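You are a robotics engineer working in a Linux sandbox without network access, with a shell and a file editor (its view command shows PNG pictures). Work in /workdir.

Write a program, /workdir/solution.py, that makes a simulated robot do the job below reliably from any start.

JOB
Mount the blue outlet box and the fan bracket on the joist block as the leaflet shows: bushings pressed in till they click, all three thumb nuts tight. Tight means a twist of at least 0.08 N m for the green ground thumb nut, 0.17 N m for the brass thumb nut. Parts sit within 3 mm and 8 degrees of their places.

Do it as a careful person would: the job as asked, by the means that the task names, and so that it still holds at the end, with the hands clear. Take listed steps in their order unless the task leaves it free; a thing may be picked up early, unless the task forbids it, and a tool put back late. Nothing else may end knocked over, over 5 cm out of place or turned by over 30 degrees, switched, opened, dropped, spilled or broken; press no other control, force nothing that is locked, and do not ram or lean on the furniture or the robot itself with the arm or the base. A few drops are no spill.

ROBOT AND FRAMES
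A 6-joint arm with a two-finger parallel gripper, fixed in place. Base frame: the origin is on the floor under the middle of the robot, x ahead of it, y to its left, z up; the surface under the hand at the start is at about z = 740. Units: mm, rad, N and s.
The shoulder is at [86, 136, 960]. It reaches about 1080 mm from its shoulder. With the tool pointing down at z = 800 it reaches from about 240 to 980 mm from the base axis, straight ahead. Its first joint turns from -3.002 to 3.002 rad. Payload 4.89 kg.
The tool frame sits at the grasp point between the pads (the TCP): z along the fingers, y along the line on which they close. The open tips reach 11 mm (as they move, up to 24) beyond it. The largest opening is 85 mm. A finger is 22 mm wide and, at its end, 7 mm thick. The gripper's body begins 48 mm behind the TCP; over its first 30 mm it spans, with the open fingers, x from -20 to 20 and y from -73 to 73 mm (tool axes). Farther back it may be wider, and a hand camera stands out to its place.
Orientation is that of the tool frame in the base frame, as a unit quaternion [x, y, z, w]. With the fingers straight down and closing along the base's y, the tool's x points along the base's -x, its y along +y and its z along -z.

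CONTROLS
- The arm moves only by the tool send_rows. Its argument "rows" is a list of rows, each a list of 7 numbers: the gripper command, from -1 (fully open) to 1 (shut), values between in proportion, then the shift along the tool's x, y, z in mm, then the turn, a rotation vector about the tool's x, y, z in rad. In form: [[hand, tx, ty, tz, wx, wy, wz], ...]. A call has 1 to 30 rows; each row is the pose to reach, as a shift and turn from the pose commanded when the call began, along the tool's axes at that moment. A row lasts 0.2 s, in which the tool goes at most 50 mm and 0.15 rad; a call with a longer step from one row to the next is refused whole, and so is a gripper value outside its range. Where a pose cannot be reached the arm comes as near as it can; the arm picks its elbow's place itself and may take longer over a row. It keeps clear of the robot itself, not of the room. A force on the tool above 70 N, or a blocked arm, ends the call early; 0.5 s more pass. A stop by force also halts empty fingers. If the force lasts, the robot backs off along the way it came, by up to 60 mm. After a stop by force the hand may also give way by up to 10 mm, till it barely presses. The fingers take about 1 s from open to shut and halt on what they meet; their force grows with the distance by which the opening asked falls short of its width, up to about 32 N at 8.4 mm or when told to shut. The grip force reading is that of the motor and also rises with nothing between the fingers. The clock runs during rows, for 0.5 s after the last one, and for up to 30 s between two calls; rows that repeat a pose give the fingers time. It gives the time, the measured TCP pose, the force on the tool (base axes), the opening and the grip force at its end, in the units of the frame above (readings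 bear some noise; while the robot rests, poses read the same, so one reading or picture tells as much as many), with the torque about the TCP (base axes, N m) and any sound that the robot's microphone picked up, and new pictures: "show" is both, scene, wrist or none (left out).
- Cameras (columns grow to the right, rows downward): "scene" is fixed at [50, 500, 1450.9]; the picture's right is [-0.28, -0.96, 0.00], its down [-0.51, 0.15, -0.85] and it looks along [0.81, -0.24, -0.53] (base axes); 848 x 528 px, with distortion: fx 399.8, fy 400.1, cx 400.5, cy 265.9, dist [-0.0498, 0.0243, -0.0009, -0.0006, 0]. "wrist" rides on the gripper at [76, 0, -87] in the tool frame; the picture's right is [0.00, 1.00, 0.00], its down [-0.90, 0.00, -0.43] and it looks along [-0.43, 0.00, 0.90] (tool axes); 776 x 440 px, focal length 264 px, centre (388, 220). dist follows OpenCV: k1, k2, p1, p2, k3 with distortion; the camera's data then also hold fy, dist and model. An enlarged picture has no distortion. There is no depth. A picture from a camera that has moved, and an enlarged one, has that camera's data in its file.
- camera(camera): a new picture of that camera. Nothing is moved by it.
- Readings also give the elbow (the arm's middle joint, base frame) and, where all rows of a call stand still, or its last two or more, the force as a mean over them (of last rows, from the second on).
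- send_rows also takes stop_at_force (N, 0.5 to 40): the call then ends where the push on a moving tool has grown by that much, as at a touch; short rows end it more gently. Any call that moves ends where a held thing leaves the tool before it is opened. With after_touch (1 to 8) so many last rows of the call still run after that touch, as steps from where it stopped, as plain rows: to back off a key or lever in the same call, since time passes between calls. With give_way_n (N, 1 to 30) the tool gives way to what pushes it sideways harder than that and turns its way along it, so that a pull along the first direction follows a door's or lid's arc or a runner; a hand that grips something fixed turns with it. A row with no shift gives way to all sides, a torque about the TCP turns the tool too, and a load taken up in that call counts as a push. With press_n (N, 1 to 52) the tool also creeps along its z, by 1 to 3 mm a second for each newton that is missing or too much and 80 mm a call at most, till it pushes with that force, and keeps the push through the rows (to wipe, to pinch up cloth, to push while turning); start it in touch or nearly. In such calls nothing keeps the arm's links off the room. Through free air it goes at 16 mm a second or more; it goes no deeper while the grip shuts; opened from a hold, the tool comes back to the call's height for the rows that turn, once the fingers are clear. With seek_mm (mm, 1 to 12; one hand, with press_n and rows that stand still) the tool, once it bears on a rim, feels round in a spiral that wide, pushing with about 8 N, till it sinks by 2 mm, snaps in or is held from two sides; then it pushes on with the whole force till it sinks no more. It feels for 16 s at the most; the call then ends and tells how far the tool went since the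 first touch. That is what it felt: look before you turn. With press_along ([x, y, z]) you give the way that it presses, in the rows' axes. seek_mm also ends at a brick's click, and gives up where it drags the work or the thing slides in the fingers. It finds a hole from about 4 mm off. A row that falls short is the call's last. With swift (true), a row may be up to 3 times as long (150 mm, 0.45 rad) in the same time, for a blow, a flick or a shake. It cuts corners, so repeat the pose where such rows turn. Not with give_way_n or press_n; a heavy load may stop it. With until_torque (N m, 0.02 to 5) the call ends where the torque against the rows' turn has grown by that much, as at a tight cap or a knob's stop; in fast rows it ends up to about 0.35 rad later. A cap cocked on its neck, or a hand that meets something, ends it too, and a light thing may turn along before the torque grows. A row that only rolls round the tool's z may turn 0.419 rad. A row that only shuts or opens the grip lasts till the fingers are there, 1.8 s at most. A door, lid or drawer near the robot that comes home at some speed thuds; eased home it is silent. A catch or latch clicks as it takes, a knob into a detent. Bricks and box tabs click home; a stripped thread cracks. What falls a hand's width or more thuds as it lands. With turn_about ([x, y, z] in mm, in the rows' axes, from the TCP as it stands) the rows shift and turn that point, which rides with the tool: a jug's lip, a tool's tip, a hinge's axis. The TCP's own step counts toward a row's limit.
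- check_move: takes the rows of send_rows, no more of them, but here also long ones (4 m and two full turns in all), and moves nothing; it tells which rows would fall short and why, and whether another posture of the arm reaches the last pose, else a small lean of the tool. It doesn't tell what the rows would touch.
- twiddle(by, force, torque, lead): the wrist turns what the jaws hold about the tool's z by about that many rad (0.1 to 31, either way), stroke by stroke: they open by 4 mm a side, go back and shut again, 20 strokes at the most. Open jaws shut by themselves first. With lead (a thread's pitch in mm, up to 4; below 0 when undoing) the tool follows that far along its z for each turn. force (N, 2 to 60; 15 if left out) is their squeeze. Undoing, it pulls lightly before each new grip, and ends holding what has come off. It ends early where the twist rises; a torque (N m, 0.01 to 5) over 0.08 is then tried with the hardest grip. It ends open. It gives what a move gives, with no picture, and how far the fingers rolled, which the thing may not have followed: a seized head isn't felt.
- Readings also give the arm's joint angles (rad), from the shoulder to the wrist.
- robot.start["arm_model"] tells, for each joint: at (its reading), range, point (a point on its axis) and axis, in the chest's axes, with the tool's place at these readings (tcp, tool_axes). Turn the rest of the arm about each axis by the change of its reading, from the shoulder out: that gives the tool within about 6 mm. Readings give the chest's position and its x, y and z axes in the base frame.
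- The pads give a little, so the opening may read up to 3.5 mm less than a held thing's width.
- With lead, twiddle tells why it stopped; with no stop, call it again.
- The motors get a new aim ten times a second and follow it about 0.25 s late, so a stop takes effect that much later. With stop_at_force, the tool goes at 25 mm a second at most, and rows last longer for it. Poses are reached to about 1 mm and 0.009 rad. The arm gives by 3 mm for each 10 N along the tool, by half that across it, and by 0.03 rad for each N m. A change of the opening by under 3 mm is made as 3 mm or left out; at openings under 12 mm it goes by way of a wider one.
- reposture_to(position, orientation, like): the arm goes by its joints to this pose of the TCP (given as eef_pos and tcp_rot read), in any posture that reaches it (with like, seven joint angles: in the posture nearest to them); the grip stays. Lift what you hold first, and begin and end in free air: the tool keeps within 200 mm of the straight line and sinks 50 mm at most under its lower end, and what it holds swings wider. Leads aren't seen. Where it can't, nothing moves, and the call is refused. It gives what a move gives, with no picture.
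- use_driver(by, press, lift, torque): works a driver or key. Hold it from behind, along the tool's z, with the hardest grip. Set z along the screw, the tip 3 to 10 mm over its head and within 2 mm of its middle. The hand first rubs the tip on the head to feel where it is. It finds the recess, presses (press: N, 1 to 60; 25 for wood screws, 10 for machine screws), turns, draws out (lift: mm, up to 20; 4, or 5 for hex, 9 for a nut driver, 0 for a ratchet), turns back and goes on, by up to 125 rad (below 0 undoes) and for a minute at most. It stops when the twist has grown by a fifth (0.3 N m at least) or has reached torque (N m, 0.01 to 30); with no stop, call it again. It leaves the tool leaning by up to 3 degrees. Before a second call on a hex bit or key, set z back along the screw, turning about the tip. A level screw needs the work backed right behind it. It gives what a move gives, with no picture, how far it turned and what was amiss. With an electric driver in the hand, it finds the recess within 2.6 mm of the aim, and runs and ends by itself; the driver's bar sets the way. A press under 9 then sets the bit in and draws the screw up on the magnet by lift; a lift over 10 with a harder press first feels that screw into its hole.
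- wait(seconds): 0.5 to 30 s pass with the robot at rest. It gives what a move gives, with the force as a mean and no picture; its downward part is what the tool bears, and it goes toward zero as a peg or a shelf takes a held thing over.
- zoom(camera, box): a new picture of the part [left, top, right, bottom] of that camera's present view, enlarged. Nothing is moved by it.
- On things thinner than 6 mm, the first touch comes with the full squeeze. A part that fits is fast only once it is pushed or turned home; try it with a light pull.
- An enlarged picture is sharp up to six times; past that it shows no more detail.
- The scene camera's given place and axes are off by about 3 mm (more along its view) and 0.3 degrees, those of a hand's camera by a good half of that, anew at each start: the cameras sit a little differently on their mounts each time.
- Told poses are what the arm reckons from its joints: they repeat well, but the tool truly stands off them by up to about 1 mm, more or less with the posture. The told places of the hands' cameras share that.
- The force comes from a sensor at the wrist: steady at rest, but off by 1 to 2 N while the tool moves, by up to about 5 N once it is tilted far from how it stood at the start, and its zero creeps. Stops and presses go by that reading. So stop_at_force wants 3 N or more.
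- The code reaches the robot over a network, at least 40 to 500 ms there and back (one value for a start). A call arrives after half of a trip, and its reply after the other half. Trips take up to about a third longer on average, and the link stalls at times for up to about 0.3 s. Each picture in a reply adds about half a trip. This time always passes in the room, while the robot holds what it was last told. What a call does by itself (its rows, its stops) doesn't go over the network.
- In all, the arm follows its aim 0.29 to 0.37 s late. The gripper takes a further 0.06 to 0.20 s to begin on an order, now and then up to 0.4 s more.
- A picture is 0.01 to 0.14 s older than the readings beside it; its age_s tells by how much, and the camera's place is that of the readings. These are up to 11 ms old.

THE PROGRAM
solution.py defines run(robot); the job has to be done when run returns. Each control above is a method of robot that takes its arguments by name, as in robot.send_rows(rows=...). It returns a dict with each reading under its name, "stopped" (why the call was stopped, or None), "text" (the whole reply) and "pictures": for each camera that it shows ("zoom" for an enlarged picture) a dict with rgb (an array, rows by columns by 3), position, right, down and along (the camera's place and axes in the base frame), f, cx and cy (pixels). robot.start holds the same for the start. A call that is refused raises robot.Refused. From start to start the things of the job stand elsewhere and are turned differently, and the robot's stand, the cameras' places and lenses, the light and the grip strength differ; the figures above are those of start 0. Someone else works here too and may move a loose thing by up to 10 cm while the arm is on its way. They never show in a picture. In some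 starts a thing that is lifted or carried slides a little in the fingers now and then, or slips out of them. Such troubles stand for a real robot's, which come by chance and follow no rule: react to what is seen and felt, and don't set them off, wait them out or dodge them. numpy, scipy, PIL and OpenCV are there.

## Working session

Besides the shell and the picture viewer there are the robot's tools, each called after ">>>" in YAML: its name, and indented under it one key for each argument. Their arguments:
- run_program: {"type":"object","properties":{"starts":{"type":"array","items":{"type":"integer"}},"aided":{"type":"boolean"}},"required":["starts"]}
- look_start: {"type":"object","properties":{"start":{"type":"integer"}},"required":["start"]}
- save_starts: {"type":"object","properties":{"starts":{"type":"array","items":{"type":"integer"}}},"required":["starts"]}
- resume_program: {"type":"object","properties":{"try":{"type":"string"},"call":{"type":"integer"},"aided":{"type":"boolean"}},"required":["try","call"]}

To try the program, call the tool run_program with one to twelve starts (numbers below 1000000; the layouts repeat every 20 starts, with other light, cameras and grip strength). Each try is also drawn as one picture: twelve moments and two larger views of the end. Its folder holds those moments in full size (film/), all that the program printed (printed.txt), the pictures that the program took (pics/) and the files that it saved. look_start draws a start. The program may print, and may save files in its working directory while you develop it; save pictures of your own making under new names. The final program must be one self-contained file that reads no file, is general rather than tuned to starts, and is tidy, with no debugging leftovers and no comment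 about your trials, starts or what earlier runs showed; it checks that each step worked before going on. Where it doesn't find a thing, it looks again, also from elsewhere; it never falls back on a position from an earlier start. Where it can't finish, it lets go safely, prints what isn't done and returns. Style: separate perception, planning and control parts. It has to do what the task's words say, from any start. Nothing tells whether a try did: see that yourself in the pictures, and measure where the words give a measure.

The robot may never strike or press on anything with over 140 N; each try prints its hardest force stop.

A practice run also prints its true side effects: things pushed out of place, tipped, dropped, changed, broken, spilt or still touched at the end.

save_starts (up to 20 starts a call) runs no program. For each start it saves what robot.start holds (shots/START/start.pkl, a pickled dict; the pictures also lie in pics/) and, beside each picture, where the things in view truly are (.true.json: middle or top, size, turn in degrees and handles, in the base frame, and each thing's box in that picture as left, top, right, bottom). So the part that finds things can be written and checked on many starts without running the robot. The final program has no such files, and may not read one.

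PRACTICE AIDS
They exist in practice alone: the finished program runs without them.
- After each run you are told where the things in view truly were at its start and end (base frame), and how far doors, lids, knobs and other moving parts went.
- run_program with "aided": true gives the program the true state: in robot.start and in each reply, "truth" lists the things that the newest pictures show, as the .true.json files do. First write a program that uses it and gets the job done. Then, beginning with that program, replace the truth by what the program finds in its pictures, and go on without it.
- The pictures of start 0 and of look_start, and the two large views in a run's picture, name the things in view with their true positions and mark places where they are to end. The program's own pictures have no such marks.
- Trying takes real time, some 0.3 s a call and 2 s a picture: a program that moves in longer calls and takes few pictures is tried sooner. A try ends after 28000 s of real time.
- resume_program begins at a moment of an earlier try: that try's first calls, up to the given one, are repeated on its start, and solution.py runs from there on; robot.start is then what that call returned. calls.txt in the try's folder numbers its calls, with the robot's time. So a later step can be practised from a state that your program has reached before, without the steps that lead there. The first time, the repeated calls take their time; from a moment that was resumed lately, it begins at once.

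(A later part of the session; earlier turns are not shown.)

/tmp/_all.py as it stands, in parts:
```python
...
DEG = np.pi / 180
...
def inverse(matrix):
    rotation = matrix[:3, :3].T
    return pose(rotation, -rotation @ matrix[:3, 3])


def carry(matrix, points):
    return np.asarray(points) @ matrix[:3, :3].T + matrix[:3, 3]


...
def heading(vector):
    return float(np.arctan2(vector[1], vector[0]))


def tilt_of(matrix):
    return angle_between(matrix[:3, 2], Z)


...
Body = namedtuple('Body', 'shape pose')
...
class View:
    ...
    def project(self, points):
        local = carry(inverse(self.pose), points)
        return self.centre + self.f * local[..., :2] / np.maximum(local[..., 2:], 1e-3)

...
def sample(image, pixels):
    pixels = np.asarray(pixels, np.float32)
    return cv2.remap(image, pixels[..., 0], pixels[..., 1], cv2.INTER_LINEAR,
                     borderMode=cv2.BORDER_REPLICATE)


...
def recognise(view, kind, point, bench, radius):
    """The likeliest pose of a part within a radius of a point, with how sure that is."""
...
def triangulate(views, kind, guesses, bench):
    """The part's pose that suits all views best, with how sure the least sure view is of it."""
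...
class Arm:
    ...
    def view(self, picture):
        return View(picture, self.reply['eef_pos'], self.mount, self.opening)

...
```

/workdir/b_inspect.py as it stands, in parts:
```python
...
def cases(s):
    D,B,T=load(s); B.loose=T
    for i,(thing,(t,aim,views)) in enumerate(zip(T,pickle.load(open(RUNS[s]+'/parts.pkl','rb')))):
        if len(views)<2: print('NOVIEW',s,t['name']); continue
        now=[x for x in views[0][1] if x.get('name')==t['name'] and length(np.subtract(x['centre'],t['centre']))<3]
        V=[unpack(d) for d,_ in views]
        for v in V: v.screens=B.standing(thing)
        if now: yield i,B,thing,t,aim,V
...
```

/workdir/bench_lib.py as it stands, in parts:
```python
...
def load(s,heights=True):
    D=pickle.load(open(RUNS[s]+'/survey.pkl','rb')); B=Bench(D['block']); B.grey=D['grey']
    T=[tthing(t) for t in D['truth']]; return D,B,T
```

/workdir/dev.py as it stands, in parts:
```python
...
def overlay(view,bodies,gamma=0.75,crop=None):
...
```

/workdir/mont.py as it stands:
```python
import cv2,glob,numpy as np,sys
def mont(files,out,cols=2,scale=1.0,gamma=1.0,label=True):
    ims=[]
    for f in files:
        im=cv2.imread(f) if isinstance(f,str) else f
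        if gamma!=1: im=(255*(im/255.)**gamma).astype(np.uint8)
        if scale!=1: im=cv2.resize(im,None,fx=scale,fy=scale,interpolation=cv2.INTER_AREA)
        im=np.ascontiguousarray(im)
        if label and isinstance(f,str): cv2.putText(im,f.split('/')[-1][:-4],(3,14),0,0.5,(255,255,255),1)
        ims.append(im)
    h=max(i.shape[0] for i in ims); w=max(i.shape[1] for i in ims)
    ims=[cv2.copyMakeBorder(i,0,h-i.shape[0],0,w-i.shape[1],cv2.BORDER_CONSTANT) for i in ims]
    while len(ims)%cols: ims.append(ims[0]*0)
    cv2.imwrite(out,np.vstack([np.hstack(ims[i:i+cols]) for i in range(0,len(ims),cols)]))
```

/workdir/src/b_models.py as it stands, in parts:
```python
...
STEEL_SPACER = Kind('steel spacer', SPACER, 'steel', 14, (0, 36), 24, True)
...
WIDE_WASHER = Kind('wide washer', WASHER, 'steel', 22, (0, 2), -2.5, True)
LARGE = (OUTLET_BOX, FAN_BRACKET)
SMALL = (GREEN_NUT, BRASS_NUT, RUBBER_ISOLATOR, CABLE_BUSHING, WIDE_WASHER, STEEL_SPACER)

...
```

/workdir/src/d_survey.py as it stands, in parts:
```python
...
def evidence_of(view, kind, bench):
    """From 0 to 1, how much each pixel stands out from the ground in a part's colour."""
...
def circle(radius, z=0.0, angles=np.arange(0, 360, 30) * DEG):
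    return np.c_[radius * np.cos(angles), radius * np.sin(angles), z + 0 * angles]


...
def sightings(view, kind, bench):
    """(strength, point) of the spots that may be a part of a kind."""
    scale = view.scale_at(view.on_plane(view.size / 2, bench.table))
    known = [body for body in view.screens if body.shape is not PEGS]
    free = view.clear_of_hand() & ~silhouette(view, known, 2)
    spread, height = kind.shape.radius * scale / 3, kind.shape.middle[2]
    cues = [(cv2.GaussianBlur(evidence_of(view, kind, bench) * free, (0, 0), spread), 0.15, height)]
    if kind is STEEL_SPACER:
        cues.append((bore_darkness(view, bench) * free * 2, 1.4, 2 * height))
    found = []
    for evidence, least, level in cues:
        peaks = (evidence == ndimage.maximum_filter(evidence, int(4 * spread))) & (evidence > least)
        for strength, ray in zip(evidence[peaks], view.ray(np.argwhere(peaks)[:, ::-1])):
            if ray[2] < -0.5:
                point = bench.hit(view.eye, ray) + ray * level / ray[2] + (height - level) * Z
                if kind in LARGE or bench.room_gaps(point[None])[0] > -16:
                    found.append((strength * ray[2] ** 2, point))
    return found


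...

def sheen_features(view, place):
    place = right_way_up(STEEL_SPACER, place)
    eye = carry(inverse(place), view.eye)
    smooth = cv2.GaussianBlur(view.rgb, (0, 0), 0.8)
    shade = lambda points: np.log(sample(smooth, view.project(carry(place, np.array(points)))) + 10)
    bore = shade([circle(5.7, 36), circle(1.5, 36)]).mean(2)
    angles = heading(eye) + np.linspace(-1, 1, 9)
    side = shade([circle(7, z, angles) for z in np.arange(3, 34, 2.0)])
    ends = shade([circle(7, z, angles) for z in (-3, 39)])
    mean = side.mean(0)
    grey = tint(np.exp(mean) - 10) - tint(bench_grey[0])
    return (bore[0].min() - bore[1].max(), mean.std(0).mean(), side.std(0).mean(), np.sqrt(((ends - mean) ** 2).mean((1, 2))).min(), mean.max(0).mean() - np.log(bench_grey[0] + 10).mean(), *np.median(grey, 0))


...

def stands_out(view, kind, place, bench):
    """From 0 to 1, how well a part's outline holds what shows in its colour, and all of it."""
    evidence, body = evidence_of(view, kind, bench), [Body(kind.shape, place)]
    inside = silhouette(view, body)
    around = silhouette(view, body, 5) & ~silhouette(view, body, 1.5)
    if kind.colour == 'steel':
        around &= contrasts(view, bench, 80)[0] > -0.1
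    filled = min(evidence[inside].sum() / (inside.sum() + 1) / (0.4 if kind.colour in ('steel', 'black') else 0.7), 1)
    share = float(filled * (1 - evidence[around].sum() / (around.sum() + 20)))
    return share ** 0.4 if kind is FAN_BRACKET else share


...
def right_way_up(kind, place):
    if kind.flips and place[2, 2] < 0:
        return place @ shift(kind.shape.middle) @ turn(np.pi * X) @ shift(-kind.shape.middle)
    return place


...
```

```bash
cd /workdir && cat bench_lib.py b_inspect.py b_survey.py t23.py; cat tails/common.py tails/wrap.py tails/full.py tails/res.py; cat rep.py; python3 tab.py
```

```text
import os; os.environ['OMP_NUM_THREADS']='1'; os.environ['OPENBLAS_NUM_THREADS']='1'
exec(open('/workdir/dev.py').read())
cv2.setNumThreads(1)
from multiprocessing import Pool
RUNS={int(f.split('start')[1].split('/')[0]):os.path.dirname(f) for f in sorted(glob.glob('/workdir/runs/0[2-9]*/parts.pkl'))}
def tthing(t): return Thing(KN[t['name']],shift(t['centre'])@turn(t['yaw']*DEG*Z)@shift(-KN[t['name']].shape.middle))
def load(s,heights=True):
    D=pickle.load(open(RUNS[s]+'/survey.pkl','rb')); B=Bench(D['block']); B.grey=D['grey']
    T=[tthing(t) for t in D['truth']]; return D,B,T
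exec(open('/workdir/bench_lib.py').read())
nm=lambda k:k.name.split()[-1][:4] if 'nut' not in k.name else k.name[:5]
def cases(s):
    D,B,T=load(s); B.loose=T
    for i,(thing,(t,aim,views)) in enumerate(zip(T,pickle.load(open(RUNS[s]+'/parts.pkl','rb')))):
        if len(views)<2: print('NOVIEW',s,t['name']); continue
        now=[x for x in views[0][1] if x.get('name')==t['name'] and length(np.subtract(x['centre'],t['centre']))<3]
        V=[unpack(d) for d,_ in views]
        for v in V: v.screens=B.standing(thing)
        if now: yield i,B,thing,t,aim,V
def measure(V,kind,aim,B):
    G=[]
    for v in V:
        seen=recognise(v,kind,aim,B,16); G.append(seen.pose)
        if seen.sureness>0.5: aim=seen.middle
    return triangulate(V,kind,G,B)
def one(s):
    out=[]
    for i,B,thing,t,aim,V in cases(s):
        if ONLY and not any(o in t['name'] for o in ONLY): continue
        for a,b in ([(0,1)] if len(V)<6 else [(0,1),(2,3),(4,5)]):
            r=measure([V[a],V[b]],thing.kind,aim,B); tl=tilt_of(r.pose)/DEG; e=r.middle-thing.middle
            out.append((s,i,(a,b),nm(thing.kind),t.get('tilt',0),tl,e,r.sureness))
    return out
ONLY=sys.argv[1:]
if __name__=='__main__':
    with Pool(2) as p: R=[r for o in p.map(one,sorted(RUNS),1) for r in o]
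    for s,i,ab,n,tt,tl,e,su in R:
        if length(e)>2.2 or su<0.55 or abs(tt-tl)>5: print(s,i,ab,n,'tilt',tt,round(tl),'err',e.round(1),f'sure {su:.2f}')
    for n in sorted({r[3] for r in R}):
        su=np.array([r[7] for r in R if r[3]==n]); print(n,len(su),'sure',np.percentile(su,[0,10,50]),'err',np.percentile([length(r[6]) for r in R if r[3]==n],[50,90]))
exec(open('/workdir/bench_lib.py').read())
def one(s):
    D,B,T=load(s); C=[unpack(d) for d in D['close']]; W=[unpack(d) for d in D['wide']]; t0=time.time()
    B.set_heights(obstacle_heights(W,B)); L=find_parts(W,{k:1 for k in LARGE},B); t1=time.time()
    B.loose=[next((x for x in L if x.kind is t.kind and length(x.middle-t.middle)<15),t) for t in T if t.kind in LARGE]; B.set_heights(obstacle_heights(W,B))
    S=find_parts(C,{GREEN_NUT:1,BRASS_NUT:2,RUBBER_ISOLATOR:2,CABLE_BUSHING:2,WIDE_WASHER:2,STEEL_SPACER:2},B)
    out=f'{s} {t1-t0:.0f}+{time.time()-t1:.0f}s '; nm=lambda k:k.name.split()[-1][:4] if 'nut' not in k.name else k.name[:5]; used=[]
    for t,tt in zip(T,D['truth']):
        m=[f for f in L+S if f.kind is t.kind and length(f.middle-t.middle)<(15 if t.kind in LARGE else 9)]; used+=m
        if not m: out+=f"MISS:{nm(t.kind)}{t.middle.round().astype(int)}T{tt.get('tilt',0)} "
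        elif m[0].sureness<0.6 or length(m[0].middle-t.middle)>5: out+=f"{nm(t.kind)}T{tt.get('tilt',0)}={m[0].sureness:.2f}/{length(m[0].middle-t.middle):.0f} "
    bad=[f for f in L+S if f not in used]
    out+='| false '+' '.join(f'{nm(f.kind)}{f.sureness:.2f}'+(str(f.middle[:2].round().astype(int)) if f.sureness>0.5 else '') for f in bad[:6])+(f' +{len(bad)-6}' if len(bad)>6 else '')
    return out
if __name__=='__main__':
    with Pool(2) as p:
        for o in p.imap(one,[int(a) for a in sys.argv[1:]] or sorted(RUNS)): print(o,flush=True)
exec(open('/workdir/b_inspect.py').read().split("ONLY=sys")[0])
def one(s):
    out=[]
    D,B,T=load(s); bench_grey[0]=B.grey; C=[unpack(d) for d in D['close']]; W=[unpack(d) for d in D['wide']]; B.loose=[t for t in T if t.kind is not STEEL_SPACER]; B.set_heights(obstacle_heights(W,B))
    for v in C: v.screens=B.standing()
    seen=sorted([(*x,v) for v in C for x in sightings(v,STEEL_SPACER,B)],key=lambda x:-x[0]); tried=[]
    for rank,(st,p,v) in enumerate(seen):
        if len(tried)>=25: break
        if any(length(p-q)<19 for q in tried): continue
        tried.append(p); r=recognise(v,STEEL_SPACER,p,B,12); d=min(length(t.middle-r.middle) for t in T if t.kind is STEEL_SPACER)
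        out.append((s,'survey',len(tried),st,d,tilt_of(r.pose)/DEG,support_of(v,SPACER,r.pose),*sheen_features(v,r.pose),*r.middle[:2]))
    for i,B,thing,t,aim,V in cases(s):
        if thing.kind is STEEL_SPACER:
            P=shift(t['centre'])@turn((t['yaw']+90)*DEG*Z)@turn(t['tilt']*DEG*Y)@shift(0,0,-18)
            P=fit_pose(V,SPACER,P,1.0,(0.7,2,2,0.1,0.01,0.01)).pose
            for v in V: out.append((s,'close',0,0,0,t['tilt'],support_of(v,SPACER,P),*sheen_features(v,P),0,0))
    return out
if __name__=='__main__':
    with Pool(2) as p: R=[r for o in p.map(one,sorted(RUNS),1) for r in o]
    pickle.dump(R,open('/tmp/R.pkl','wb'))
    A=np.array([r[2:] for r in R]); close=np.array([r[1]=='close' for r in R]); true=A[:,2]<9; up=A[:,3]<20
    print('rank str d tilt sup bore streak uneven ends bright red green')
    for name,m in(('close up',close&up),('survey up true',~close&up&true),('survey up false',~close&up&~true),('survey lying false',~close&~up&~true)):
        print(name,m.sum()); print(np.percentile(A[m],[0,10,50,90,100],axis=0)[:,:12])
    print(A[true&~up][:,:12])
import pickle, time, os, traceback
np.set_printoptions(precision=2,suppress=True,linewidth=200)
class Spy:
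    def __init__(s,r,n=0):
        s.r=r; s.start=r.start; s.Refused=r.Refused; s.n=n; s.pics=0; s.loud=False
    def __getattr__(s,name):
        f=getattr(s.r,name)
        def call(**k):
            out=f(**k); s.n+=1
            if name in('zoom','camera'): s.pics+=1
            elif s.loud or out.get('stopped') or name!='send_rows' or 'heard' in out['text'].lower():
                extra=[l for l in out['text'].split('\n') if not l.startswith(('time_s','eef_pos','tcp_rot','force:','torque:','opening','finger_force','joint','elbow','chest'))]
                print(f"   [{s.n}] {name}",{a:b for a,b in k.items() if a!='rows'},len(k.get('rows',())),'p',out['eef_pos'],'F',out['force'],'T',out['torque'],'o',out['opening'],out['finger_force'],' | '.join(e[:110] for e in extra))
            return out
        return call
def pack(v): return dict(rgb=v.rgb.astype('u1'),tool=v.tool,pose=v.pose,f=v.f,centre=v.centre,opening=v.opening)
_init=View.__init__
def _init2(self,picture,tcp,mount,opening):
    _init(self,picture,tcp,mount,opening); self.opening=opening
View.__init__=_init2
KINDS={k.name:k for k in LARGE+SMALL}
def unpack(d):
    v=View.__new__(View); v.rgb=d['rgb'].astype(np.float32); v.tool=d['tool']; v.pose=d['pose']; v.f=d['f']; v.centre=d['centre']; v.opening=d['opening']
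    v.size=np.array(v.rgb.shape[1::-1]); v.screens=[]; v.slopes={}; v.hand=Body(fingers(round(d['opening'])),v.tool); return v
def save(F,spy,name,**more):
    B=F.bench; T=lambda L:[(t.kind.name,t.pose,t.sureness) for t in L]
    if not os.path.exists('base.pkl'): pickle.dump(dict(start=spy.start,wide=[pack(v) for v in F.wide_views],room=B.room),open('base.pkl','wb'))
    pickle.dump(dict(mount=F.arm.mount,block=B.block,grey=B.grey,loose=T(B.loose),mounted=T(B.mounted),aim=F.arm.aim,asked=F.arm.asked,n=spy.n,
        load=F.load and (B.loose.index(F.load.thing),F.load.grip),**more),open(f'state_{name}.pkl','wb'))
    print(f'## saved {name} at call {spy.n}, pics {spy.pics}, t={F.arm.reply["time_s"]}')
def restore(robot,folder,name):
    b=pickle.load(open(f'/workdir/runs/{folder}/base.pkl','rb')); s=pickle.load(open(f'/workdir/runs/{folder}/state_{name}.pkl','rb'))
    spy=Spy(robot,s['n']); spy.start=b['start']; F=Fitter(spy); F.arm.reply=robot.start
    F.arm.mount,F.arm.aim,F.arm.asked=s['mount'],s['aim'],s['asked']; F.bench=B=Bench(s['block']); B.grey,B.room=s['grey'],b['room']
    F.planner=Planner(F.kinematics,B); F.wide_views=[unpack(d) for d in b['wide']]
    B.loose,B.mounted=([Thing(KINDS[n],p,u) for n,p,u in s[k]] for k in('loose','mounted'))
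    if s['load']: F.load=Load(B.loose[s['load'][0]],s['load'][1])
    return F,spy,s
def brief(P): return f"{P[:3,3].round(2)} T{tilt_of(P)/DEG:.1f} Y{heading(P[:3,0])/DEG:.1f}"
NOTE=[0]
def note(tag,view,shape,place):
    """saves an overlay and the view"""
    im=(255*(view.rgb[:,:,::-1]/255.)**0.75).astype('u1').copy(); p,t=visible_edges(view,shape,place)
    if len(p):
        px,n=draw_edges(view,place,p,t); o,w=find_edges(view,px,n,4)
        for q,ww,oo in zip(px,w,o): cv2.circle(im,tuple(int(x) for x in np.round(q*16)),20,(0,255,255) if ww>0.2 and abs(oo)<2 else (255,0,255),-1,cv2.LINE_AA,4)
    NOTE[0]+=1; os.makedirs('notes',exist_ok=True); name=f'notes/{NOTE[0]:03d}_{tag}'
    cv2.imwrite(name+'.jpg',im)
    names={id(v):k for k,v in globals().items() if isinstance(v,Shape)}
    pickle.dump(dict(pack(view),place=place,shape=names[id(shape)],screens=[(names[id(s)],P) for s,P in view.screens]),open(name+'.pkl','wb'))
    return NOTE[0]
def short(kind): return kind.name.split()[-1] if 'nut' not in kind.name else kind.name.split()[0]
_tri=triangulate
def triangulate(views,kind,guesses,bench):
    t=_tri(views,kind,guesses,bench)
    print('  inspect',[note('inspect_'+short(kind),v,kind.shape,t.pose) for v in views],kind.name,t.middle.round(1),brief(t.pose),f'sure {t.sureness:.2f} hover {bench.hover(carry(t.pose,kind.shape.points)):.1f}','guesses',[round(tilt_of(g)/DEG) for g in guesses]); return t
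_held=held_part
def held_part(view,kind,grip):
    f=_held(view,kind,grip); free=inverse(view.tool)@fit_pose([view],kind.shape,view.tool@f.pose,1.0).pose
    print('  held',note('held_'+short(kind),view,kind.shape,view.tool@f.pose),f.pose[:3,3],'was',grip[:3,3],'rot',untwist(inverse(grip)@f.pose)[3:]/DEG,f'sup {f.support:.2f}','free',free[:3,3],untwist(inverse(grip)@free)[3:]/DEG,'open',view.opening); return f
_find=find_parts
def find_parts(views,wanted,bench):
    out=_find(views,wanted,bench)
    for t in out: print('  cand',t.kind.name,t.middle.round(),f'T{tilt_of(t.pose)/DEG:.0f} {t.sureness:.2f}')
    return out
_cal=calibrate
def calibrate(views,shape,place):
    m,p=_cal(views,shape,place); print('  calib',untwist(inverse(CAMERA_MOUNT)@m)*[1,1,1,1e3,1e3,1e3],brief(p),np.array([support_of(v,shape,p) for v in views]))
    return m,p
_ms=Fitter.measure_seated
def _measure_seated(F,thing,seat,*a):
    look=F.look_at; views=[]
    F.look_at=lambda *a,**k:(views.append(look(*a,**k)),views[-1])[1]
    try: f=_ms(F,thing,seat,*a)
    finally: del F.look_at
    print('  check',[note('check_'+short(thing.kind),v,thing.kind.shape,f.pose) for v in views],brief(inverse(seat)@f.pose),f'sup {f.support:.2f}','in block',(inverse(F.bench.block)@f.pose)[:3,3])
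    return f
Fitter.measure_seated=_measure_seated
_drift=drift_of
def drift_of(view,body):
    d=_drift(view,body); print('  drift',note('drift',view,body.shape,shift(d)@body.pose),d,f'sup {support_of(view,body.shape,shift(d)@body.pose):.2f}'); return d
_ho=Fitter.height_over_seat
def _height(F):
    h=_ho(F); seat=F.placed.seat
    if abs(h-_height.last)>0.01: print(f'  height {h:.2f} lateral',((F.arm.pose@F.load.grip)-seat)[:2,3])
    _height.last=h; return h
_height.last=0; Fitter.height_over_seat=_height

def wrap_method(name,before=None,after=None):
    old=getattr(Fitter,name)
    def new(F,*a,**k):
        if before: before(F,*a,**k)
        out=old(F,*a,**k)
        if after: after(F,out,*a,**k)
        return out
    setattr(Fitter,name,new)
T0=time.time(); COUNT={'scan':0}
def _scanned(F,out,*a,**k):
    COUNT['scan']+=1; pickle.dump(dict(wide=[pack(v) for v in out[0]],close=[pack(v) for v in out[1]],args=(a,k)),open(f"scan{COUNT['scan']}.pkl",'wb')); print('  scan',COUNT['scan'],a,k)
wrap_method('scan',after=_scanned)
wrap_method('survey',after=lambda F,out:save(F,F.arm.robot,'survey'))
wrap_method('carry_out',before=lambda F,step:print('=====',len(F.bench.mounted),step.kind.name,f'real {time.time()-T0:.0f}s'),after=lambda F,out,step:save(F,F.arm.robot,f'step{len(F.bench.mounted)-1}'))
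wrap_method('set_down',before=lambda F:print('  set_down',F.arm.robot.n),after=lambda F,out:print('  set down done',F.arm.robot.n))
_grasp=Planner.grasp
def _grasp2(P,thing,seats):
    g=_grasp(P,thing,seats); print(f'  grasp lean {g.lean/DEG:.0f} tilt {tilt_of(-g.tool)/DEG:.0f} facing {heading(-g.tool[:3,0])/DEG:.0f} open {g.opening} at',g.tool[:3,3]); return g
Planner.grasp=_grasp2
def go_on(F):
    for step in STEPS[len(F.bench.mounted):]: F.carry_out(step)
    F.stand_back(); print('ALL DONE')


def run0(robot):
    fitter, left = Fitter(robot), list(STEPS)
    try:
        fitter.survey()
        while left:
            fitter.carry_out(left[0])
            left.pop(0)
        print('All parts are mounted; the bushings have clicked and the nuts are tight.')
    except Trouble as trouble:
        print(f'Stopped: {trouble}. Not mounted: ' + ', '.join(step.kind.name for step in left) + '.')
    try:
        if fitter.planner:
            fitter.stand_back()
    except Trouble as trouble:
        print(f'The hand could not stand back: {trouble}.')

def run(robot):
    run0(Spy(robot))
def run(robot):
    F,spy,s=restore(robot,'017_start40','step11'); go_on(F)
"""short report of runs: python3 rep.py 017"""
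import sys,glob,re
for d in sorted(glob.glob(f'/workdir/runs/{sys.argv[1]}*')):
    L=open(d+'/printed.txt').read().split('\n'); print('##',d.split('/')[-1]); step=''
    for l in L:
        if l.startswith('====='): step=l[6:]
        if re.search(r'Trying|Stopped|All parts|ALL DONE|Error|could not|set_down|scan [2-9]|left|thud|crack|blocked',l) and 'twiddle' not in l or 'crack' in l: print('  ',step,'|',l.strip()[:230])
    print('  ',[l for l in L if l.startswith('## saved')][-1:])
== 0 [559.8, 42.5, 1099.8] [  50.   500.  1450.9]
    BR760,-517,772 y15 T6 | BOX507,129,767 y61 T6 | bn | bn | bu723,-190,758 | bu776,118,749 | gn640,178,748 | J598,-240,803 y-90 | iso411,-477,744 | iso667,-656,744 | sp522,-51,767 | sp789,45,758 | wa | wa
== 1 [625.3, 37.2, 1083.0] [ 400.   650.  1450.9]
    BR721,-540,771 y154 T5 | BOX618,-28,768 y-90 | bn | bn | bu455,171,749 | bu551,85,758 | gn481,-22,756 | BOARD573,-240,751 | J548,-240,803 y-90 | LEAF820,-241,873 y-92 | iso646,-155,753 | iso682,-324,753 | sp379,-321,758 | sp745,32,758 | wa | wa
== 2 [590.2, 79.0, 1086.8] [ 220.   650.  1450.9]
    BR651,-425,774 y-90 | BOX618,22,768 y-90 | bn | bn | bu604,159,758 | bu697,179,752 y-38 T37 | gn460,-46,756 | BOARD573,-190,751 | J548,-190,803 y-90 | LEAF832,-165,873 y-93 | iso355,-257,744 | iso622,-530,753 | sp547,-59,767 | sp726,76,758 | wa | wa
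== 3 [275.5, -514.6, 1051.5] [ 400.   500.  1290.9]
    BR681,-503,774 y-60 | BOX618,22,768 y-90 | bn | bn | bu494,199,749 | bu755,228,749 | gn528,11,756 | iso391,-362,744 | iso534,-375,753 | sp464,-51,767 | sp544,221,758 | wa | wa
== 4 [553.2, -183.6, 1066.0] [ 220.  -500.  1290.9]
    BR701,-425,774 y-90 | BOX703,64,768 y92 | bn | bn | bu533,206,749 | bu764,237,749 | gn595,187,749 y177 T90 | BOARD623,-190,751 | J598,-190,803 y-90 | LEAF907,-209,873 y-93 | iso702,-312,753 | iso735,-95,753 | sp482,-269,747 y-93 T90 | sp568,106,767 | wa | wa
== 5 [537.2, 158.5, 1031.7] [  50.   650.  1450.9]
  ?? {'name': 'teal t-shirt', 'centre': [430.0, 480.0, 762.0], 'corners': [[319.0, 462.0, 755.0], [433.0, 385.0, 756.0], [536.0, 511.0, 750.0], [374.0, 596.0, 745.0]], 'top_z': 805.0, 'own_corners': [[379.0, 457.0, 743.0], [434.0, 486.0, 742.0], [462.0, 418.0, 741.0], [386.0, 595.0, 741.0]], 'lies_open': 0.22, 'neck': [475.0, 515.0, 742.0]}
  ?? {'name': 'teal t-shirt', 'centre': [430.0, 480.0, 762.0], 'corners': [[319.0, 462.0, 755.0], [433.0, 385.0, 756.0], [536.0, 511.0, 750.0], [374.0, 596.0, 745.0]], 'top_z': 805.0, 'own_corners': [[379.0, 457.0, 743.0], [434.0, 486.0, 742.0], [462.0, 418.0, 741.0], [386.0, 595.0, 741.0]], 'lies_open': 0.22, 'neck': [475.0, 515.0, 742.0], 'box': [571, 0, 776, 155]}
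    BR651,-425,774 y-90 | BOX618,22,768 y-90 | bn | bn | bu498,63,758 | bu685,130,758 | gn360,9,748 | J548,-190,803 y-90 | iso357,-365,744 | iso494,-561,750 y2 T90 | sp583,194,747 y-179 T90 | sp673,244,758 | wa | wa
== 6 [446.7, -302.6, 1005.9] [ 220.   650.  1290.9]
    BR751,-425,774 y-90 | BOX716,230,764 y-3 T4 | bn | bn | bu456,143,749 | bu539,79,754 y78 T90 | gn612,-25,756 | BOARD673,-190,751 | J648,-190,803 y-90 | iso547,-189,750 y179 T36 | iso715,-51,753 | sp763,-37,767 | sp926,99,758 | wa | wa
== 7 [558.7, -48.9, 1083.8] [ 220.  -500.  1450.9]
    BR701,-537,773 y39 T8 | BOX585,181,764 y-29 T4 | bn | bn | bu485,-99,758 | bu632,64,758 | gn341,-33,748 | BOARD573,-240,751 | J548,-240,803 y-90 | LEAF833,-207,873 y-96 | iso401,-358,744 | iso486,-429,753 | sp454,-214,767 | sp721,125,758 | wa | wa
== 8 [235.3, -583.8, 1030.7] [ 400.  -500.  1450.9]
    BR668,-578,774 y77 | BOX618,-128,768 y-90 | bn | bn | bu519,-65,758 | bu556,104,749 | gn435,-216,748 | iso640,-739,744 | iso715,-263,744 | sp482,-492,767 | sp722,-145,758 | wa | wa
== 9 [543.1, -213.2, 1004.3] [ 220.  -500.  1290.9]
    BR326,-302,765 y-127 | BOX841,-174,768 y-135 | bn412,-462,756 | bn455,-504,756 | bu701,-98,758 | bu1007,16,749 | gn856,-283,748 | BOARD660,-292,751 | J642,-274,803 y-135 | LEAF826,-516,873 y-140 | iso380,-616,744 | iso460,-207,744 | sp580,-164,747 y48 T90 | sp1013,-71,758 | wa458,-416,759 | wa501,-458,759
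== 10 [395.7, 176.1, 1103.4] [  50.   650.  1450.9]
    BR652,-538,774 y-98 | BOX643,1,768 y80 | bn | bn | bu594,161,758 | bu663,181,750 y168 T9 | gn653,-107,756 | iso353,-275,744 | iso706,-333,744 | sp455,-47,767 | sp660,118,767 | wa | wa
== 11 [351.4, 366.9, 1085.4] [  50.   500.  1290.9]
    BR655,337,774 y-45 | BOX315,629,768 y-45 | bn603,200,756 | bn646,243,756 | bu178,684,758 | bu331,797,749 | gn177,559,756 | BOARD433,448,751 | J416,430,803 y-45 | iso470,594,749 y156 T27 | iso644,169,753 | sp143,601,767 | sp164,469,758 | wa557,246,759 | wa600,288,759
== 12 [439.5, -165.2, 1083.7] [ 220.  -500.  1450.9]
    BR626,-659,772 y6 T13 | BOX618,-78,768 y-90 | bn | bn | bu470,60,758 | bu479,-97,758 | gn558,50,756 | BOARD573,-290,751 | J548,-290,803 y-90 | iso350,-604,744 | iso513,-626,753 | sp610,116,758 | sp661,-332,767 | wa | wa
== 13 [328.8, -278.5, 1012.2] [ 220.   500.  1290.9]
    BR715,-590,772 y-144 T6 | BOX632,-79,768 y-131 | bn | bn | bu373,-46,749 | bu508,37,758 | gn381,-114,748 | BOARD573,-290,751 | J548,-290,803 y-90 | iso418,-407,744 | iso478,-638,753 | sp502,-108,767 | sp768,-50,758 | wa | wa
== 14 [580.2, 116.7, 1083.3] [  50.   500.  1450.9]
    BR685,-512,774 y171 | BOX624,-16,768 y-175 | bn | bn | bu471,80,758 | bu679,116,758 | gn560,99,756 | iso440,-264,744 | iso460,-479,753 | sp437,-204,758 | sp506,182,758 | wa | wa
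== 15 [367.6, -397.7, 1071.4] [ 400.   500.  1290.9]
    BR725,-424,771 y169 T5 | BOX785,181,759 y147 | bn | bn | bu436,212,754 y90 T90 | bu560,100,758 | gn619,26,756 | J548,-140,803 y-90 | iso481,-334,753 | iso698,-258,751 y124 T42 | sp436,-124,758 | sp663,18,767 | wa | wa
== 16 [207.9, -443.8, 1077.0] [ 400.   650.  1450.9]
    BR693,-539,774 y9 | BOX618,-28,768 y-90 | bn | bn | bu650,157,749 | bu788,71,749 | gn682,61,756 | iso480,-467,753 | iso661,-288,753 | sp461,49,767 | sp469,-67,767 | wa | wa
== 17 [330.0, -326.7, 1030.7] [ 400.   650.  1290.9]
    BR522,-614,772 y-10 T11 | BOX618,-28,768 y-90 | bn | bn | bu435,-29,754 y90 T90 | bu712,212,749 | gn509,162,748 | BOARD573,-240,751 | J548,-240,803 y-90 | iso698,-343,751 y5 T43 | iso700,-555,750 y-37 T34 | sp536,-82,767 | sp832,9,758 | wa | wa
== 18 [557.4, -221.2, 1031.5] [ 220.   500.  1450.9]
    BR701,-525,774 y-90 | BOX686,-29,768 y99 | bn | bn | bu518,-51,758 | bu664,103,749 | gn812,-26,748 | BOARD623,-290,751 | J598,-290,803 y-90 | LEAF902,-285,873 y-92 | iso526,-662,750 y-177 T90 | iso582,-471,753 | sp581,-7,767 | sp798,51,758 | wa | wa
== 19 [624.4, 51.6, 1094.2] [ 400.   650.  1450.9]
    BR730,-606,774 y107 | BOX748,63,768 y61 T6 | bn | bn | bu573,-84,758 | bu594,-32,758 | gn554,-129,756 | iso456,-441,744 | iso756,-485,744 | sp435,-39,758 | sp570,150,758 | wa | wa
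```

```bash
cd /workdir && cat dev.py | head -60; python3 - <<'E'
import pickle,numpy as np
np.set_printoptions(precision=2,suppress=True,linewidth=200)
R=pickle.load(open('/tmp/R.pkl','rb'))
A=np.array([r[2:] for r in R]); S=np.array([r[0] for r in R]); close=np.array([r[1]=='close' for r in R]); true=A[:,2]<9; up=A[:,3]<20
print('rank str d tilt sup bore streak uneven ends bright red green')
m=true&~up; print(np.c_[S[m],A[m][:,:12]])
m=~true&~up&(A[:,4]>0.45)&(A[:,7]<0.12); print(np.c_[S[m],A[m][:,:14]])
E
```

```text
import glob,pickle,json,sys,time
_src=''.join(open(f).read() for f in sorted(glob.glob('/workdir/src/[a-y]_*.py')))
open('/tmp/_all.py','w').write(_src)
exec(compile(_src,'/tmp/_all.py','exec'))
from mont import mont
np.set_printoptions(precision=2,suppress=True,linewidth=200)
def overlay(view,bodies,gamma=0.75,crop=None):
    im=(255*(view.rgb[:,:,::-1]/255.)**gamma).astype('u1').copy()
    for shape,place in bodies:
        p,t=visible_edges(view,shape,place)
        if not len(p): continue
        px,n=draw_edges(view,place,p,t); o,w=find_edges(view,px,n,3)
        for q,ww,oo in zip(px,w,o): cv2.circle(im,tuple(int(x) for x in np.round(q*16)),20,(0,255,255) if ww>0.2 and abs(oo)<1.5 else (255,0,255),-1,cv2.LINE_AA,4)
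    if crop:
        c=view.project(carry(bodies[0][1],bodies[0][0].middle)); x=int(np.clip(c[0]-crop/2,0,im.shape[1]-crop)); im=im[:,x:x+crop]
    return im
def curve_report(views,shape,place,reach=5):
    """per-curve offsets"""
    for piece in shape.solids+shape.cuts+shape.inserts:
        for k,(pts,tan) in enumerate(piece.curves(shape.step/2)):
            if not len(pts): continue
            ok0=np.abs(shape.distance(pts))<0.31
            A=[];b=[]
            if isinstance(piece,Cone): d1=np.cross(tan,Z); d2=np.tile(Z,(len(pts),1))
            elif abs(tan[0,2])>0.9: d1=np.tile(X,(len(pts),1)); d2=np.tile(Y,(len(pts),1))
            else: d1=np.cross(tan,Z); d2=np.tile(Z,(len(pts),1))
            for v in views:
                s=ok0&~shape.hides(pts,carry(inverse(place),v.eye))&v.holds(v.project(carry(place,pts)),4)
                if not s.any(): continue
                o,w,own,_=edge_equations(v,place,pts[s],tan[s],reach)
                cols=[(own[:,:3]*d1[s]).sum(1),(own[:,:3]*d2[s]).sum(1)]
                if isinstance(piece,Cone): cols+=[own[:,0],own[:,1]] if (piece.x or piece.y) else []
                A.append(np.array(cols).T*np.sqrt(w)[:,None]); b.append(o*np.sqrt(w))
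            if not A: continue
            A=np.vstack(A);b=np.concatenate(b); n=(np.abs(A).sum(1)>0).sum()
            if n<6: continue
            x=np.linalg.solve(A.T@A+np.eye(A.shape[1]),A.T@b)
            desc=f"circle@{piece.x},{piece.y} r={(piece.r0,piece.r1)[k]} z={(piece.z0,piece.z1)[k]}" if isinstance(piece,Cone) else f"line {pts.mean(0)} n{d1[0]}"
            print('  ',desc,'->',x,f'n={n}/{len(b)}')
def fit_dims(views,build,dims,place,lens=False,reaches=(12,10,8,6,4,4,3,3,3),corr=np.eye(4),level=False,fixed=()):
    names=[n for n in dims if n not in fixed]; dims=dict(dims); d0=dict(dims)
    for reach in reaches:
        shape=build(**dims); alt=[build(**{**dims,n:dims[n]+0.001}) for n in names]
        K=12+len(names); M=np.diag(np.r_[1e-3*np.ones(3),[1e9 if level else 1]*2,1,([.25]*3+[1/0.004**2]*3 if lens else [1e12]*6),0.3*np.ones(len(names))]); b=np.zeros(K); rms=[]
        for v in views:
            eye=carry(inverse(place),v.eye)
            def allp(s):
                L=[l for pc in s.solids+s.inserts for l in pc.outline(eye,s.step)]+[c for pc in s.solids+s.cuts+s.inserts for c in pc.curves(s.step)]
                return np.vstack([l[0] for l in L]),np.vstack([l[1] for l in L])
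            p,t=allp(shape); s=shape.on_surface(p)&~shape.hides(p,eye)&v.holds(v.project(carry(place,p)),4)
            o,w,own,ln=edge_equations(v,place,p[s],t[s],reach)
            cols=[]
            for a in alt:
                q=allp(a)[0]
                cols.append((own[:,:3]*(q[s]-p[s])).sum(1)/0.001 if len(q)==len(p) else 0*o)
            J=np.c_[own,ln,np.array(cols).T]; M+=J.T*w@J; b+=J.T*w@o; rms.append(np.sqrt((w*o*o).sum()/w.sum()))
        x=np.linalg.solve(M,b); place=place@twist(x[:6])
        if lens:
            corr=corr@twist(x[6:12])
            for v in views: v.pose=v.told@corr
rank str d tilt sup bore streak uneven ends bright red green
[[64.   12.    0.62  1.38 89.9   0.46 -0.69  0.26  0.01  0.54  0.69  0.04  0.04]
 [64.    0.    0.    0.   90.    0.83 -0.82  0.28  0.02  0.29  0.69  0.11  0.1 ]
 [64.    0.    0.    0.   90.    0.95 -0.53  0.22  0.02  0.47  0.66  0.13  0.1 ]
 [64.    0.    0.    0.   90.    0.94 -0.42  0.17  0.03  0.38  0.64  0.14  0.1 ]
 [64.    0.    0.    0.   90.    0.84 -0.02  0.23  0.02  0.27  0.74  0.05  0.04]
 [64.    0.    0.    0.   90.    0.91 -0.59  0.21  0.02  0.26  0.62  0.1   0.08]
 [64.    0.    0.    0.   90.    0.78 -0.55  0.19  0.02  0.41  0.63  0.11  0.09]
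 [65.    0.    0.    0.   90.    0.91 -0.42  0.19  0.03  0.22  0.58  0.14  0.1 ]
 [65.    0.    0.    0.   90.    0.83 -0.56  0.23  0.02  0.22  0.65  0.15  0.11]
 [65.    0.    0.    0.   90.    0.77  0.38  0.23  0.04  0.48  0.45  0.15  0.12]
 [65.    0.    0.    0.   90.    0.85 -0.25  0.1   0.01  0.18  0.31  0.18  0.13]
 [65.    0.    0.    0.   90.    0.9  -0.62  0.22  0.03  0.35  0.38  0.21  0.16]
 [65.    0.    0.    0.   90.    0.87 -0.46  0.14  0.07  0.23  0.39  0.17  0.12]
 [69.   13.    0.59  3.24 89.95  0.62 -1.    0.3   0.04  0.8   0.72  0.1   0.1 ]
 [69.    0.    0.    0.   90.    0.81  0.29  0.25  0.03  0.91  0.71  0.16  0.16]
 [69.    0.    0.    0.   90.    0.68 -0.07  0.26  0.03  0.62  0.78  0.12  0.13]
 [69.    0.    0.    0.   90.    0.83 -0.34  0.13  0.01  0.21  0.48  0.2   0.18]
 [69.    0.    0.    0.   90.    0.82  0.39  0.17  0.03  0.92  0.51  0.17  0.16]
 [69.    0.    0.    0.   90.    0.76 -0.48  0.27  0.03  0.65  0.68  0.16  0.16]
 [69.    0.    0.    0.   90.    0.8  -0.39  0.1   0.03  0.17  0.35  0.2   0.17]
 [76.    1.    3.08  6.13 20.75  0.81  1.74  0.19  0.05  0.11  0.56 -0.03 -0.05]]
[[  60.     11.      0.61  747.64   89.99    0.5    -0.17    0.11    0.01    0.01    0.16    0.41    0.28  531.88 -798.3 ]
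 [  60.     12.      0.54   60.7    89.86    0.48   -0.04    0.15    0.11    0.19    0.22    0.16    0.1   807.08  -11.81]
 [  60.     16.      0.47  171.64   89.98    0.46   -0.48    0.01    0.03    0.13   -0.26   -0.23   -0.13  957.32   13.42]
 [  60.     25.      0.36  497.12   89.99    0.58   -0.08    0.05    0.01    0.01   -0.02    0.44    0.27  926.47 -432.6 ]
 [  61.     23.      0.49  493.5    89.8     0.5    -0.02    0.01    0.03    0.27    0.3     0.19    0.13  899.46 -436.56]
 [  61.     24.      0.49  361.13   78.55    0.75   -0.08    0.03    0.03    0.03    0.3     0.16    0.1   723.21 -429.95]
 [  62.      7.      0.79   66.78   89.93    0.56   -0.07    0.02    0.02    0.02    0.42    0.17    0.1   755.94   17.32]
 [  62.     11.      0.72  562.05   89.83    0.48   -0.15    0.07    0.04    0.06   -0.83    0.42    0.28  481.28 -616.84]
 [  62.     20.      0.55  699.89   89.99    0.47   -0.15    0.1     0.02    0.02    0.36    0.35    0.23  480.44 -755.43]
 [  63.     12.      0.58  657.88   89.94    0.46   -0.01    0.      0.01    0.11    0.28    0.24    0.14  802.21 -614.92]
 [  63.     16.      0.53  707.81   89.99    0.46   -0.14    0.1     0.01    0.02    0.13    0.41    0.28  480.51 -758.33]
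 [  64.      7.      0.71  354.4    89.93    0.46   -0.25    0.1     0.09    0.12   -0.7     0.31    0.2   531.84 -620.87]
 [  64.      8.      0.7   361.64   89.97    0.58   -0.38    0.01    0.01    0.06    0.27    0.13    0.08  819.29 -400.45]
 [  64.      9.      0.67  401.83   89.87    0.57   -0.01    0.04    0.07    0.15    0.26    0.43    0.31  506.74 -671.07]
 [  64.     19.      0.46   85.19   90.      0.73   -0.16    0.1     0.03    0.02   -0.31   -1.02   -0.53  648.31   79.86]
 [  64.     22.      0.42  167.63   90.      0.6    -0.19    0.08    0.04    0.05   -0.48   -1.05   -0.51  705.01   10.06]
 [  64.     23.      0.41  210.82   21.09    0.47   -0.19    0.05    0.01    0.03   -0.33   -0.79   -0.44  755.85   10.61]
 [  65.      4.      0.82  876.11   89.86    0.63   -0.02    0.05    0.09    0.2     0.24    0.48    0.33  457.03 -673.01]
 [  65.     12.      0.61  838.84   89.98    0.46   -0.01    0.      0.01    0.07    0.27    0.24    0.16  802.57 -615.59]
 [  66.      8.      0.75  600.25   89.76    0.51   -0.03    0.01    0.08    0.15   -0.37    0.02   -0.01  595.87 -613.17]
 [  66.     11.      0.58  736.86   89.99    0.46   -0.19    0.09    0.01    0.01    0.25    0.31    0.2   580.96 -750.74]
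 [  66.     15.      0.5    55.49   89.51    0.5    -0.14    0.12    0.04    0.05    0.21    0.26    0.14  961.54   58.74]
 [  67.      4.      0.86  511.58   89.87    0.71   -0.02    0.06    0.1     0.2     0.03    0.44    0.29  458.38 -725.2 ]
 [  67.      9.      0.72  458.75   89.94    0.46   -0.3     0.09    0.11    0.13   -0.93    0.4     0.26  482.83 -671.44]
 [  67.     14.      0.61  424.67   89.89    0.54   -0.17    0.06    0.01    0.01   -0.      0.42    0.25  825.72 -418.43]
 [  67.     18.      0.59  484.32   89.81    0.46   -0.06    0.03    0.01    0.03    0.14    0.21    0.13  896.95 -408.9 ]
 [  68.      7.      0.77  273.67   89.77    0.6    -1.3     0.02    0.09    0.34    0.34    0.18    0.1   754.4  -508.94]
 [  68.      8.      0.77   46.88   89.9     0.52   -0.64    0.07    0.08    0.13    0.31    0.15    0.08  767.19 -139.52]
 [  68.     15.      0.52  362.88   89.81    0.45   -0.42    0.23    0.05    0.05    0.08    0.27    0.2   492.81 -854.16]
 [  68.     16.      0.52  158.35   89.9     0.49   -0.3     0.11    0.04    0.04    0.07    0.31    0.2   870.73  -91.83]
 [  69.     20.      0.39  106.06   20.12    0.72   -0.61    0.16    0.05    0.08    0.27    0.04    0.03  534.84 -257.64]
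 [  70.     13.      0.56  194.48   79.17    0.53   -0.05    0.09    0.06    0.08   -0.31   -0.04   -0.01  673.36  -75.88]
 [  70.     14.      0.53  218.34   89.69    0.46   -0.31    0.12    0.02    0.04    0.04    0.37    0.23  863.5    41.32]
 [  70.     19.      0.42  126.07   90.      0.68   -0.23    0.11    0.04    0.04   -0.66   -0.86   -0.44  589.58   13.98]
 [  70.     22.      0.39  139.57   90.      0.64   -0.2     0.12    0.03    0.02   -0.66   -0.84   -0.42  586.94   -0.44]
 [  72.     10.      0.61  200.85   89.99    0.87   -0.17    0.23    0.02    0.04    0.05   -0.88   -0.39  653.91 -131.58]
 [  73.      4.      0.82  664.88   89.98    0.68   -0.12    0.07    0.08    0.19    0.24    0.46    0.33  457.79 -771.09]
 [  73.     11.      0.71  438.26   90.      0.47   -0.02    0.01    0.02    0.01    0.41    0.17    0.11  771.76 -488.1 ]
 [  73.     15.      0.59  106.99   89.95    0.75   -0.12    0.02    0.05    0.09   -0.54   -0.15   -0.1   597.15 -155.56]
 [  73.     21.      0.52   82.45   89.96    0.64   -0.01    0.04    0.1     0.15   -0.1     0.01    0.    555.21  -46.07]
 [  75.     12.      0.72  570.89   89.9     0.46   -0.04    0.02    0.02    0.11    0.36    0.17    0.11  799.4  -564.16]
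 [  75.     15.      0.61  221.61   89.99    0.47   -0.05    0.03    0.04    0.04   -0.12    0.43    0.28  852.62  130.92]
 [  76.      4.      0.78  656.33   89.86    0.61   -0.02    0.04    0.1     0.17    0.14    0.43    0.3   457.56 -722.92]
 [  76.     11.      0.58  304.74   89.9     0.49   -0.05    0.12    0.09    0.15    0.31    0.23    0.14  769.35  -19.48]
 [  76.     15.      0.53  406.27   89.83    0.47   -0.34    0.12    0.04    0.05    0.05    0.35    0.22  869.21    0.  ]
 [  76.     18.      0.46  578.04   89.8     0.49   -0.02    0.02    0.05    0.14    0.17    0.2     0.14  926.44 -419.82]
 [  76.     19.      0.46  596.82   89.96    0.62   -0.21    0.11    0.11    0.26    0.29    0.19    0.11  897.99 -481.44]
 [  76.     21.      0.38  183.69   62.38    0.9    -0.03    0.02    0.02    0.02   -0.03    0.02    0.01  644.77 -120.25]
 [  77.      3.      0.95  561.51   89.99    0.5    -0.01    0.      0.05    0.04   -0.08    0.43    0.27  462.28 -638.3 ]
 [  77.      4.      0.84  647.06   89.98    0.81   -0.03    0.06    0.07    0.15    0.1     0.5     0.32  459.05 -724.17]
 [  77.      8.      0.73   99.51   89.86    0.52   -0.16    0.02    0.02    0.02    0.37    0.17    0.09  782.18  -76.49]
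 [  78.      4.      0.84  769.84   89.85    0.59   -0.01    0.05    0.12    0.21    0.27    0.46    0.32  507.56 -773.06]
 [  78.      8.      0.75  158.71   89.85    0.54   -0.21    0.02    0.02    0.03    0.26    0.14    0.08  826.68 -104.7 ]
 [  78.     16.      0.51  571.98   89.98    0.58   -0.13    0.05    0.01    0.07    0.19    0.43    0.28  915.35 -508.7 ]
 [  78.     18.      0.45   57.63   89.94    0.81   -0.18    0.31    0.04    0.02    0.01   -0.74   -0.42  631.6   -32.25]
 [  78.     23.      0.42  253.92   84.79    0.75   -0.34    0.21    0.05    0.16    0.21   -0.04   -0.01  501.34 -247.76]
 [  78.     24.      0.41  106.2    89.98    0.52   -0.03    0.      0.1     0.21   -0.38   -0.04   -0.02  691.84   53.02]
 [  79.      5.      0.83  736.9    89.87    0.61   -0.01    0.06    0.11    0.2     0.19    0.45    0.31  507.26 -772.25]
 [  79.      7.      0.8   330.31   89.86    0.55   -0.04    0.02    0.02    0.02    0.4     0.12    0.06  801.97  -84.84]
 [  79.     16.      0.56  652.02   89.99    0.57   -0.13    0.05    0.01    0.02    0.22    0.42    0.25  907.14 -488.52]
 [  79.     25.      0.45  403.83   90.      0.63   -0.29    0.19    0.04    0.1     0.46    0.09    0.04  941.34   -8.22]]
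```

```bash
cd /workdir && python3 - <<'E'
import re
s=open('src/d_survey.py').read()
a=s.index('def sheen_features'); b=s.index('def stands_out')
s=s[:a]+'''def spacer_look(view, place, bench):
    """From 0 to 1, how well a spacer shows: standing by its dark bore, lying by its streaks."""
    place = right_way_up(STEEL_SPACER, place)
    smooth = cv2.GaussianBlur(view.rgb, (0, 0), 0.8).mean(2)
    light = lambda rings: np.log(sample(smooth, view.project(carry(place, rings))) + 10)
    if tilt_of(place) < 45 * DEG:
        top, bore = light([circle(5.7, 36), circle(1.5, 36)])
        return float(np.clip((top.min() - bore.max()) / 0.7, 0, 1))
    angles = heading(carry(inverse(place), view.eye)) + np.linspace(-1, 1, 9)
    side = light([circle(7, z, angles) for z in np.arange(3, 34, 2.0)])
    streaks = side.mean(0)
    ends = np.sqrt(((light([circle(7, z, angles) for z in (-3, 39)]) - streaks) ** 2).mean(1))
    marks = (streaks.std() / 0.11, streaks.std() / (2 * side.std(0).mean() + 0.01), ends.min() / 0.17,
             (streaks.max() - np.log(bench.grey.mean() + 10)) / 0.3)
    return float(np.clip(marks, 0, 1).prod())


'''+s[b:]
s=s.replace('''    evidence, body = evidence_of(view, kind, bench), [Body(kind.shape, place)]
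''','''    if kind is STEEL_SPACER:
        return spacer_look(view, place, bench)
    evidence, body = evidence_of(view, kind, bench), [Body(kind.shape, place)]
''')
open('src/d_survey.py','w').write(s)
s=open('src/b_models.py').read()
s=s.replace("CABLE_BUSHING, WIDE_WASHER, STEEL_SPACER)","CABLE_BUSHING, STEEL_SPACER, WIDE_WASHER)")
open('src/b_models.py','w').write(s)
E
sed -i 's/WIDE_WASHER:2,STEEL_SPACER:2/STEEL_SPACER:2,WIDE_WASHER:2/' b_survey.py
time python3 b_inspect.py spacer
```

```text
65 1 (0, 1) spac tilt 90 77 err [-1.7 -2.3  5.2] sure 0.33
69 4 (4, 5) spac tilt 90 75 err [ 0.4 -4.6  4.1] sure 0.06
spac 44 sure [0.06 0.73 0.84] err [0.72 1.19]
real	0m19.700s
user	0m36.272s
sys	0m1.060s
```

```bash
cd /workdir && cat > t24.py <<'E'
exec(open('/workdir/b_inspect.py').read().split("ONLY=sys")[0])
ims=[]
for s,idx,ab in((65,1,(0,1)),(69,4,(4,5))):
    for i,B,thing,t,aim,V in cases(s):
        if i!=idx: continue
        V=[V[k] for k in ab]; G=[]
        for v in V:
            seen=recognise(v,thing.kind,aim,B,16); G.append(seen.pose); print(seen.middle-thing.middle,tilt_of(seen.pose)/DEG,seen.sureness,aim-thing.middle)
            if seen.sureness>0.5: aim=seen.middle
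            ims.append(overlay(v,[seen.body],crop=440))
        r=triangulate(V,thing.kind,G,B); ims+=[overlay(v,[r.body],crop=440) for v in V]
cv2.imwrite('/tmp/m.png',np.vstack([np.hstack(ims[:4]),np.hstack(ims[4:])]))
E
python3 t24.py
```

```text
[-2.36 -1.98  4.31] 75.2501119587594 0.4836171469223963 [1.28 0.21 0.  ]
[-5.56 -5.01  5.28] 79.85266939528184 0.43446601153284853 [1.28 0.21 0.  ]
[ 2.66 12.11 -0.33] 89.9962998480971 0.00458998857588292 [-1.41 -2.53  0.  ]
[ 0.4  -4.75  4.19] 74.64015681377263 0.08022512658092508 [-1.41 -2.53  0.  ]
```

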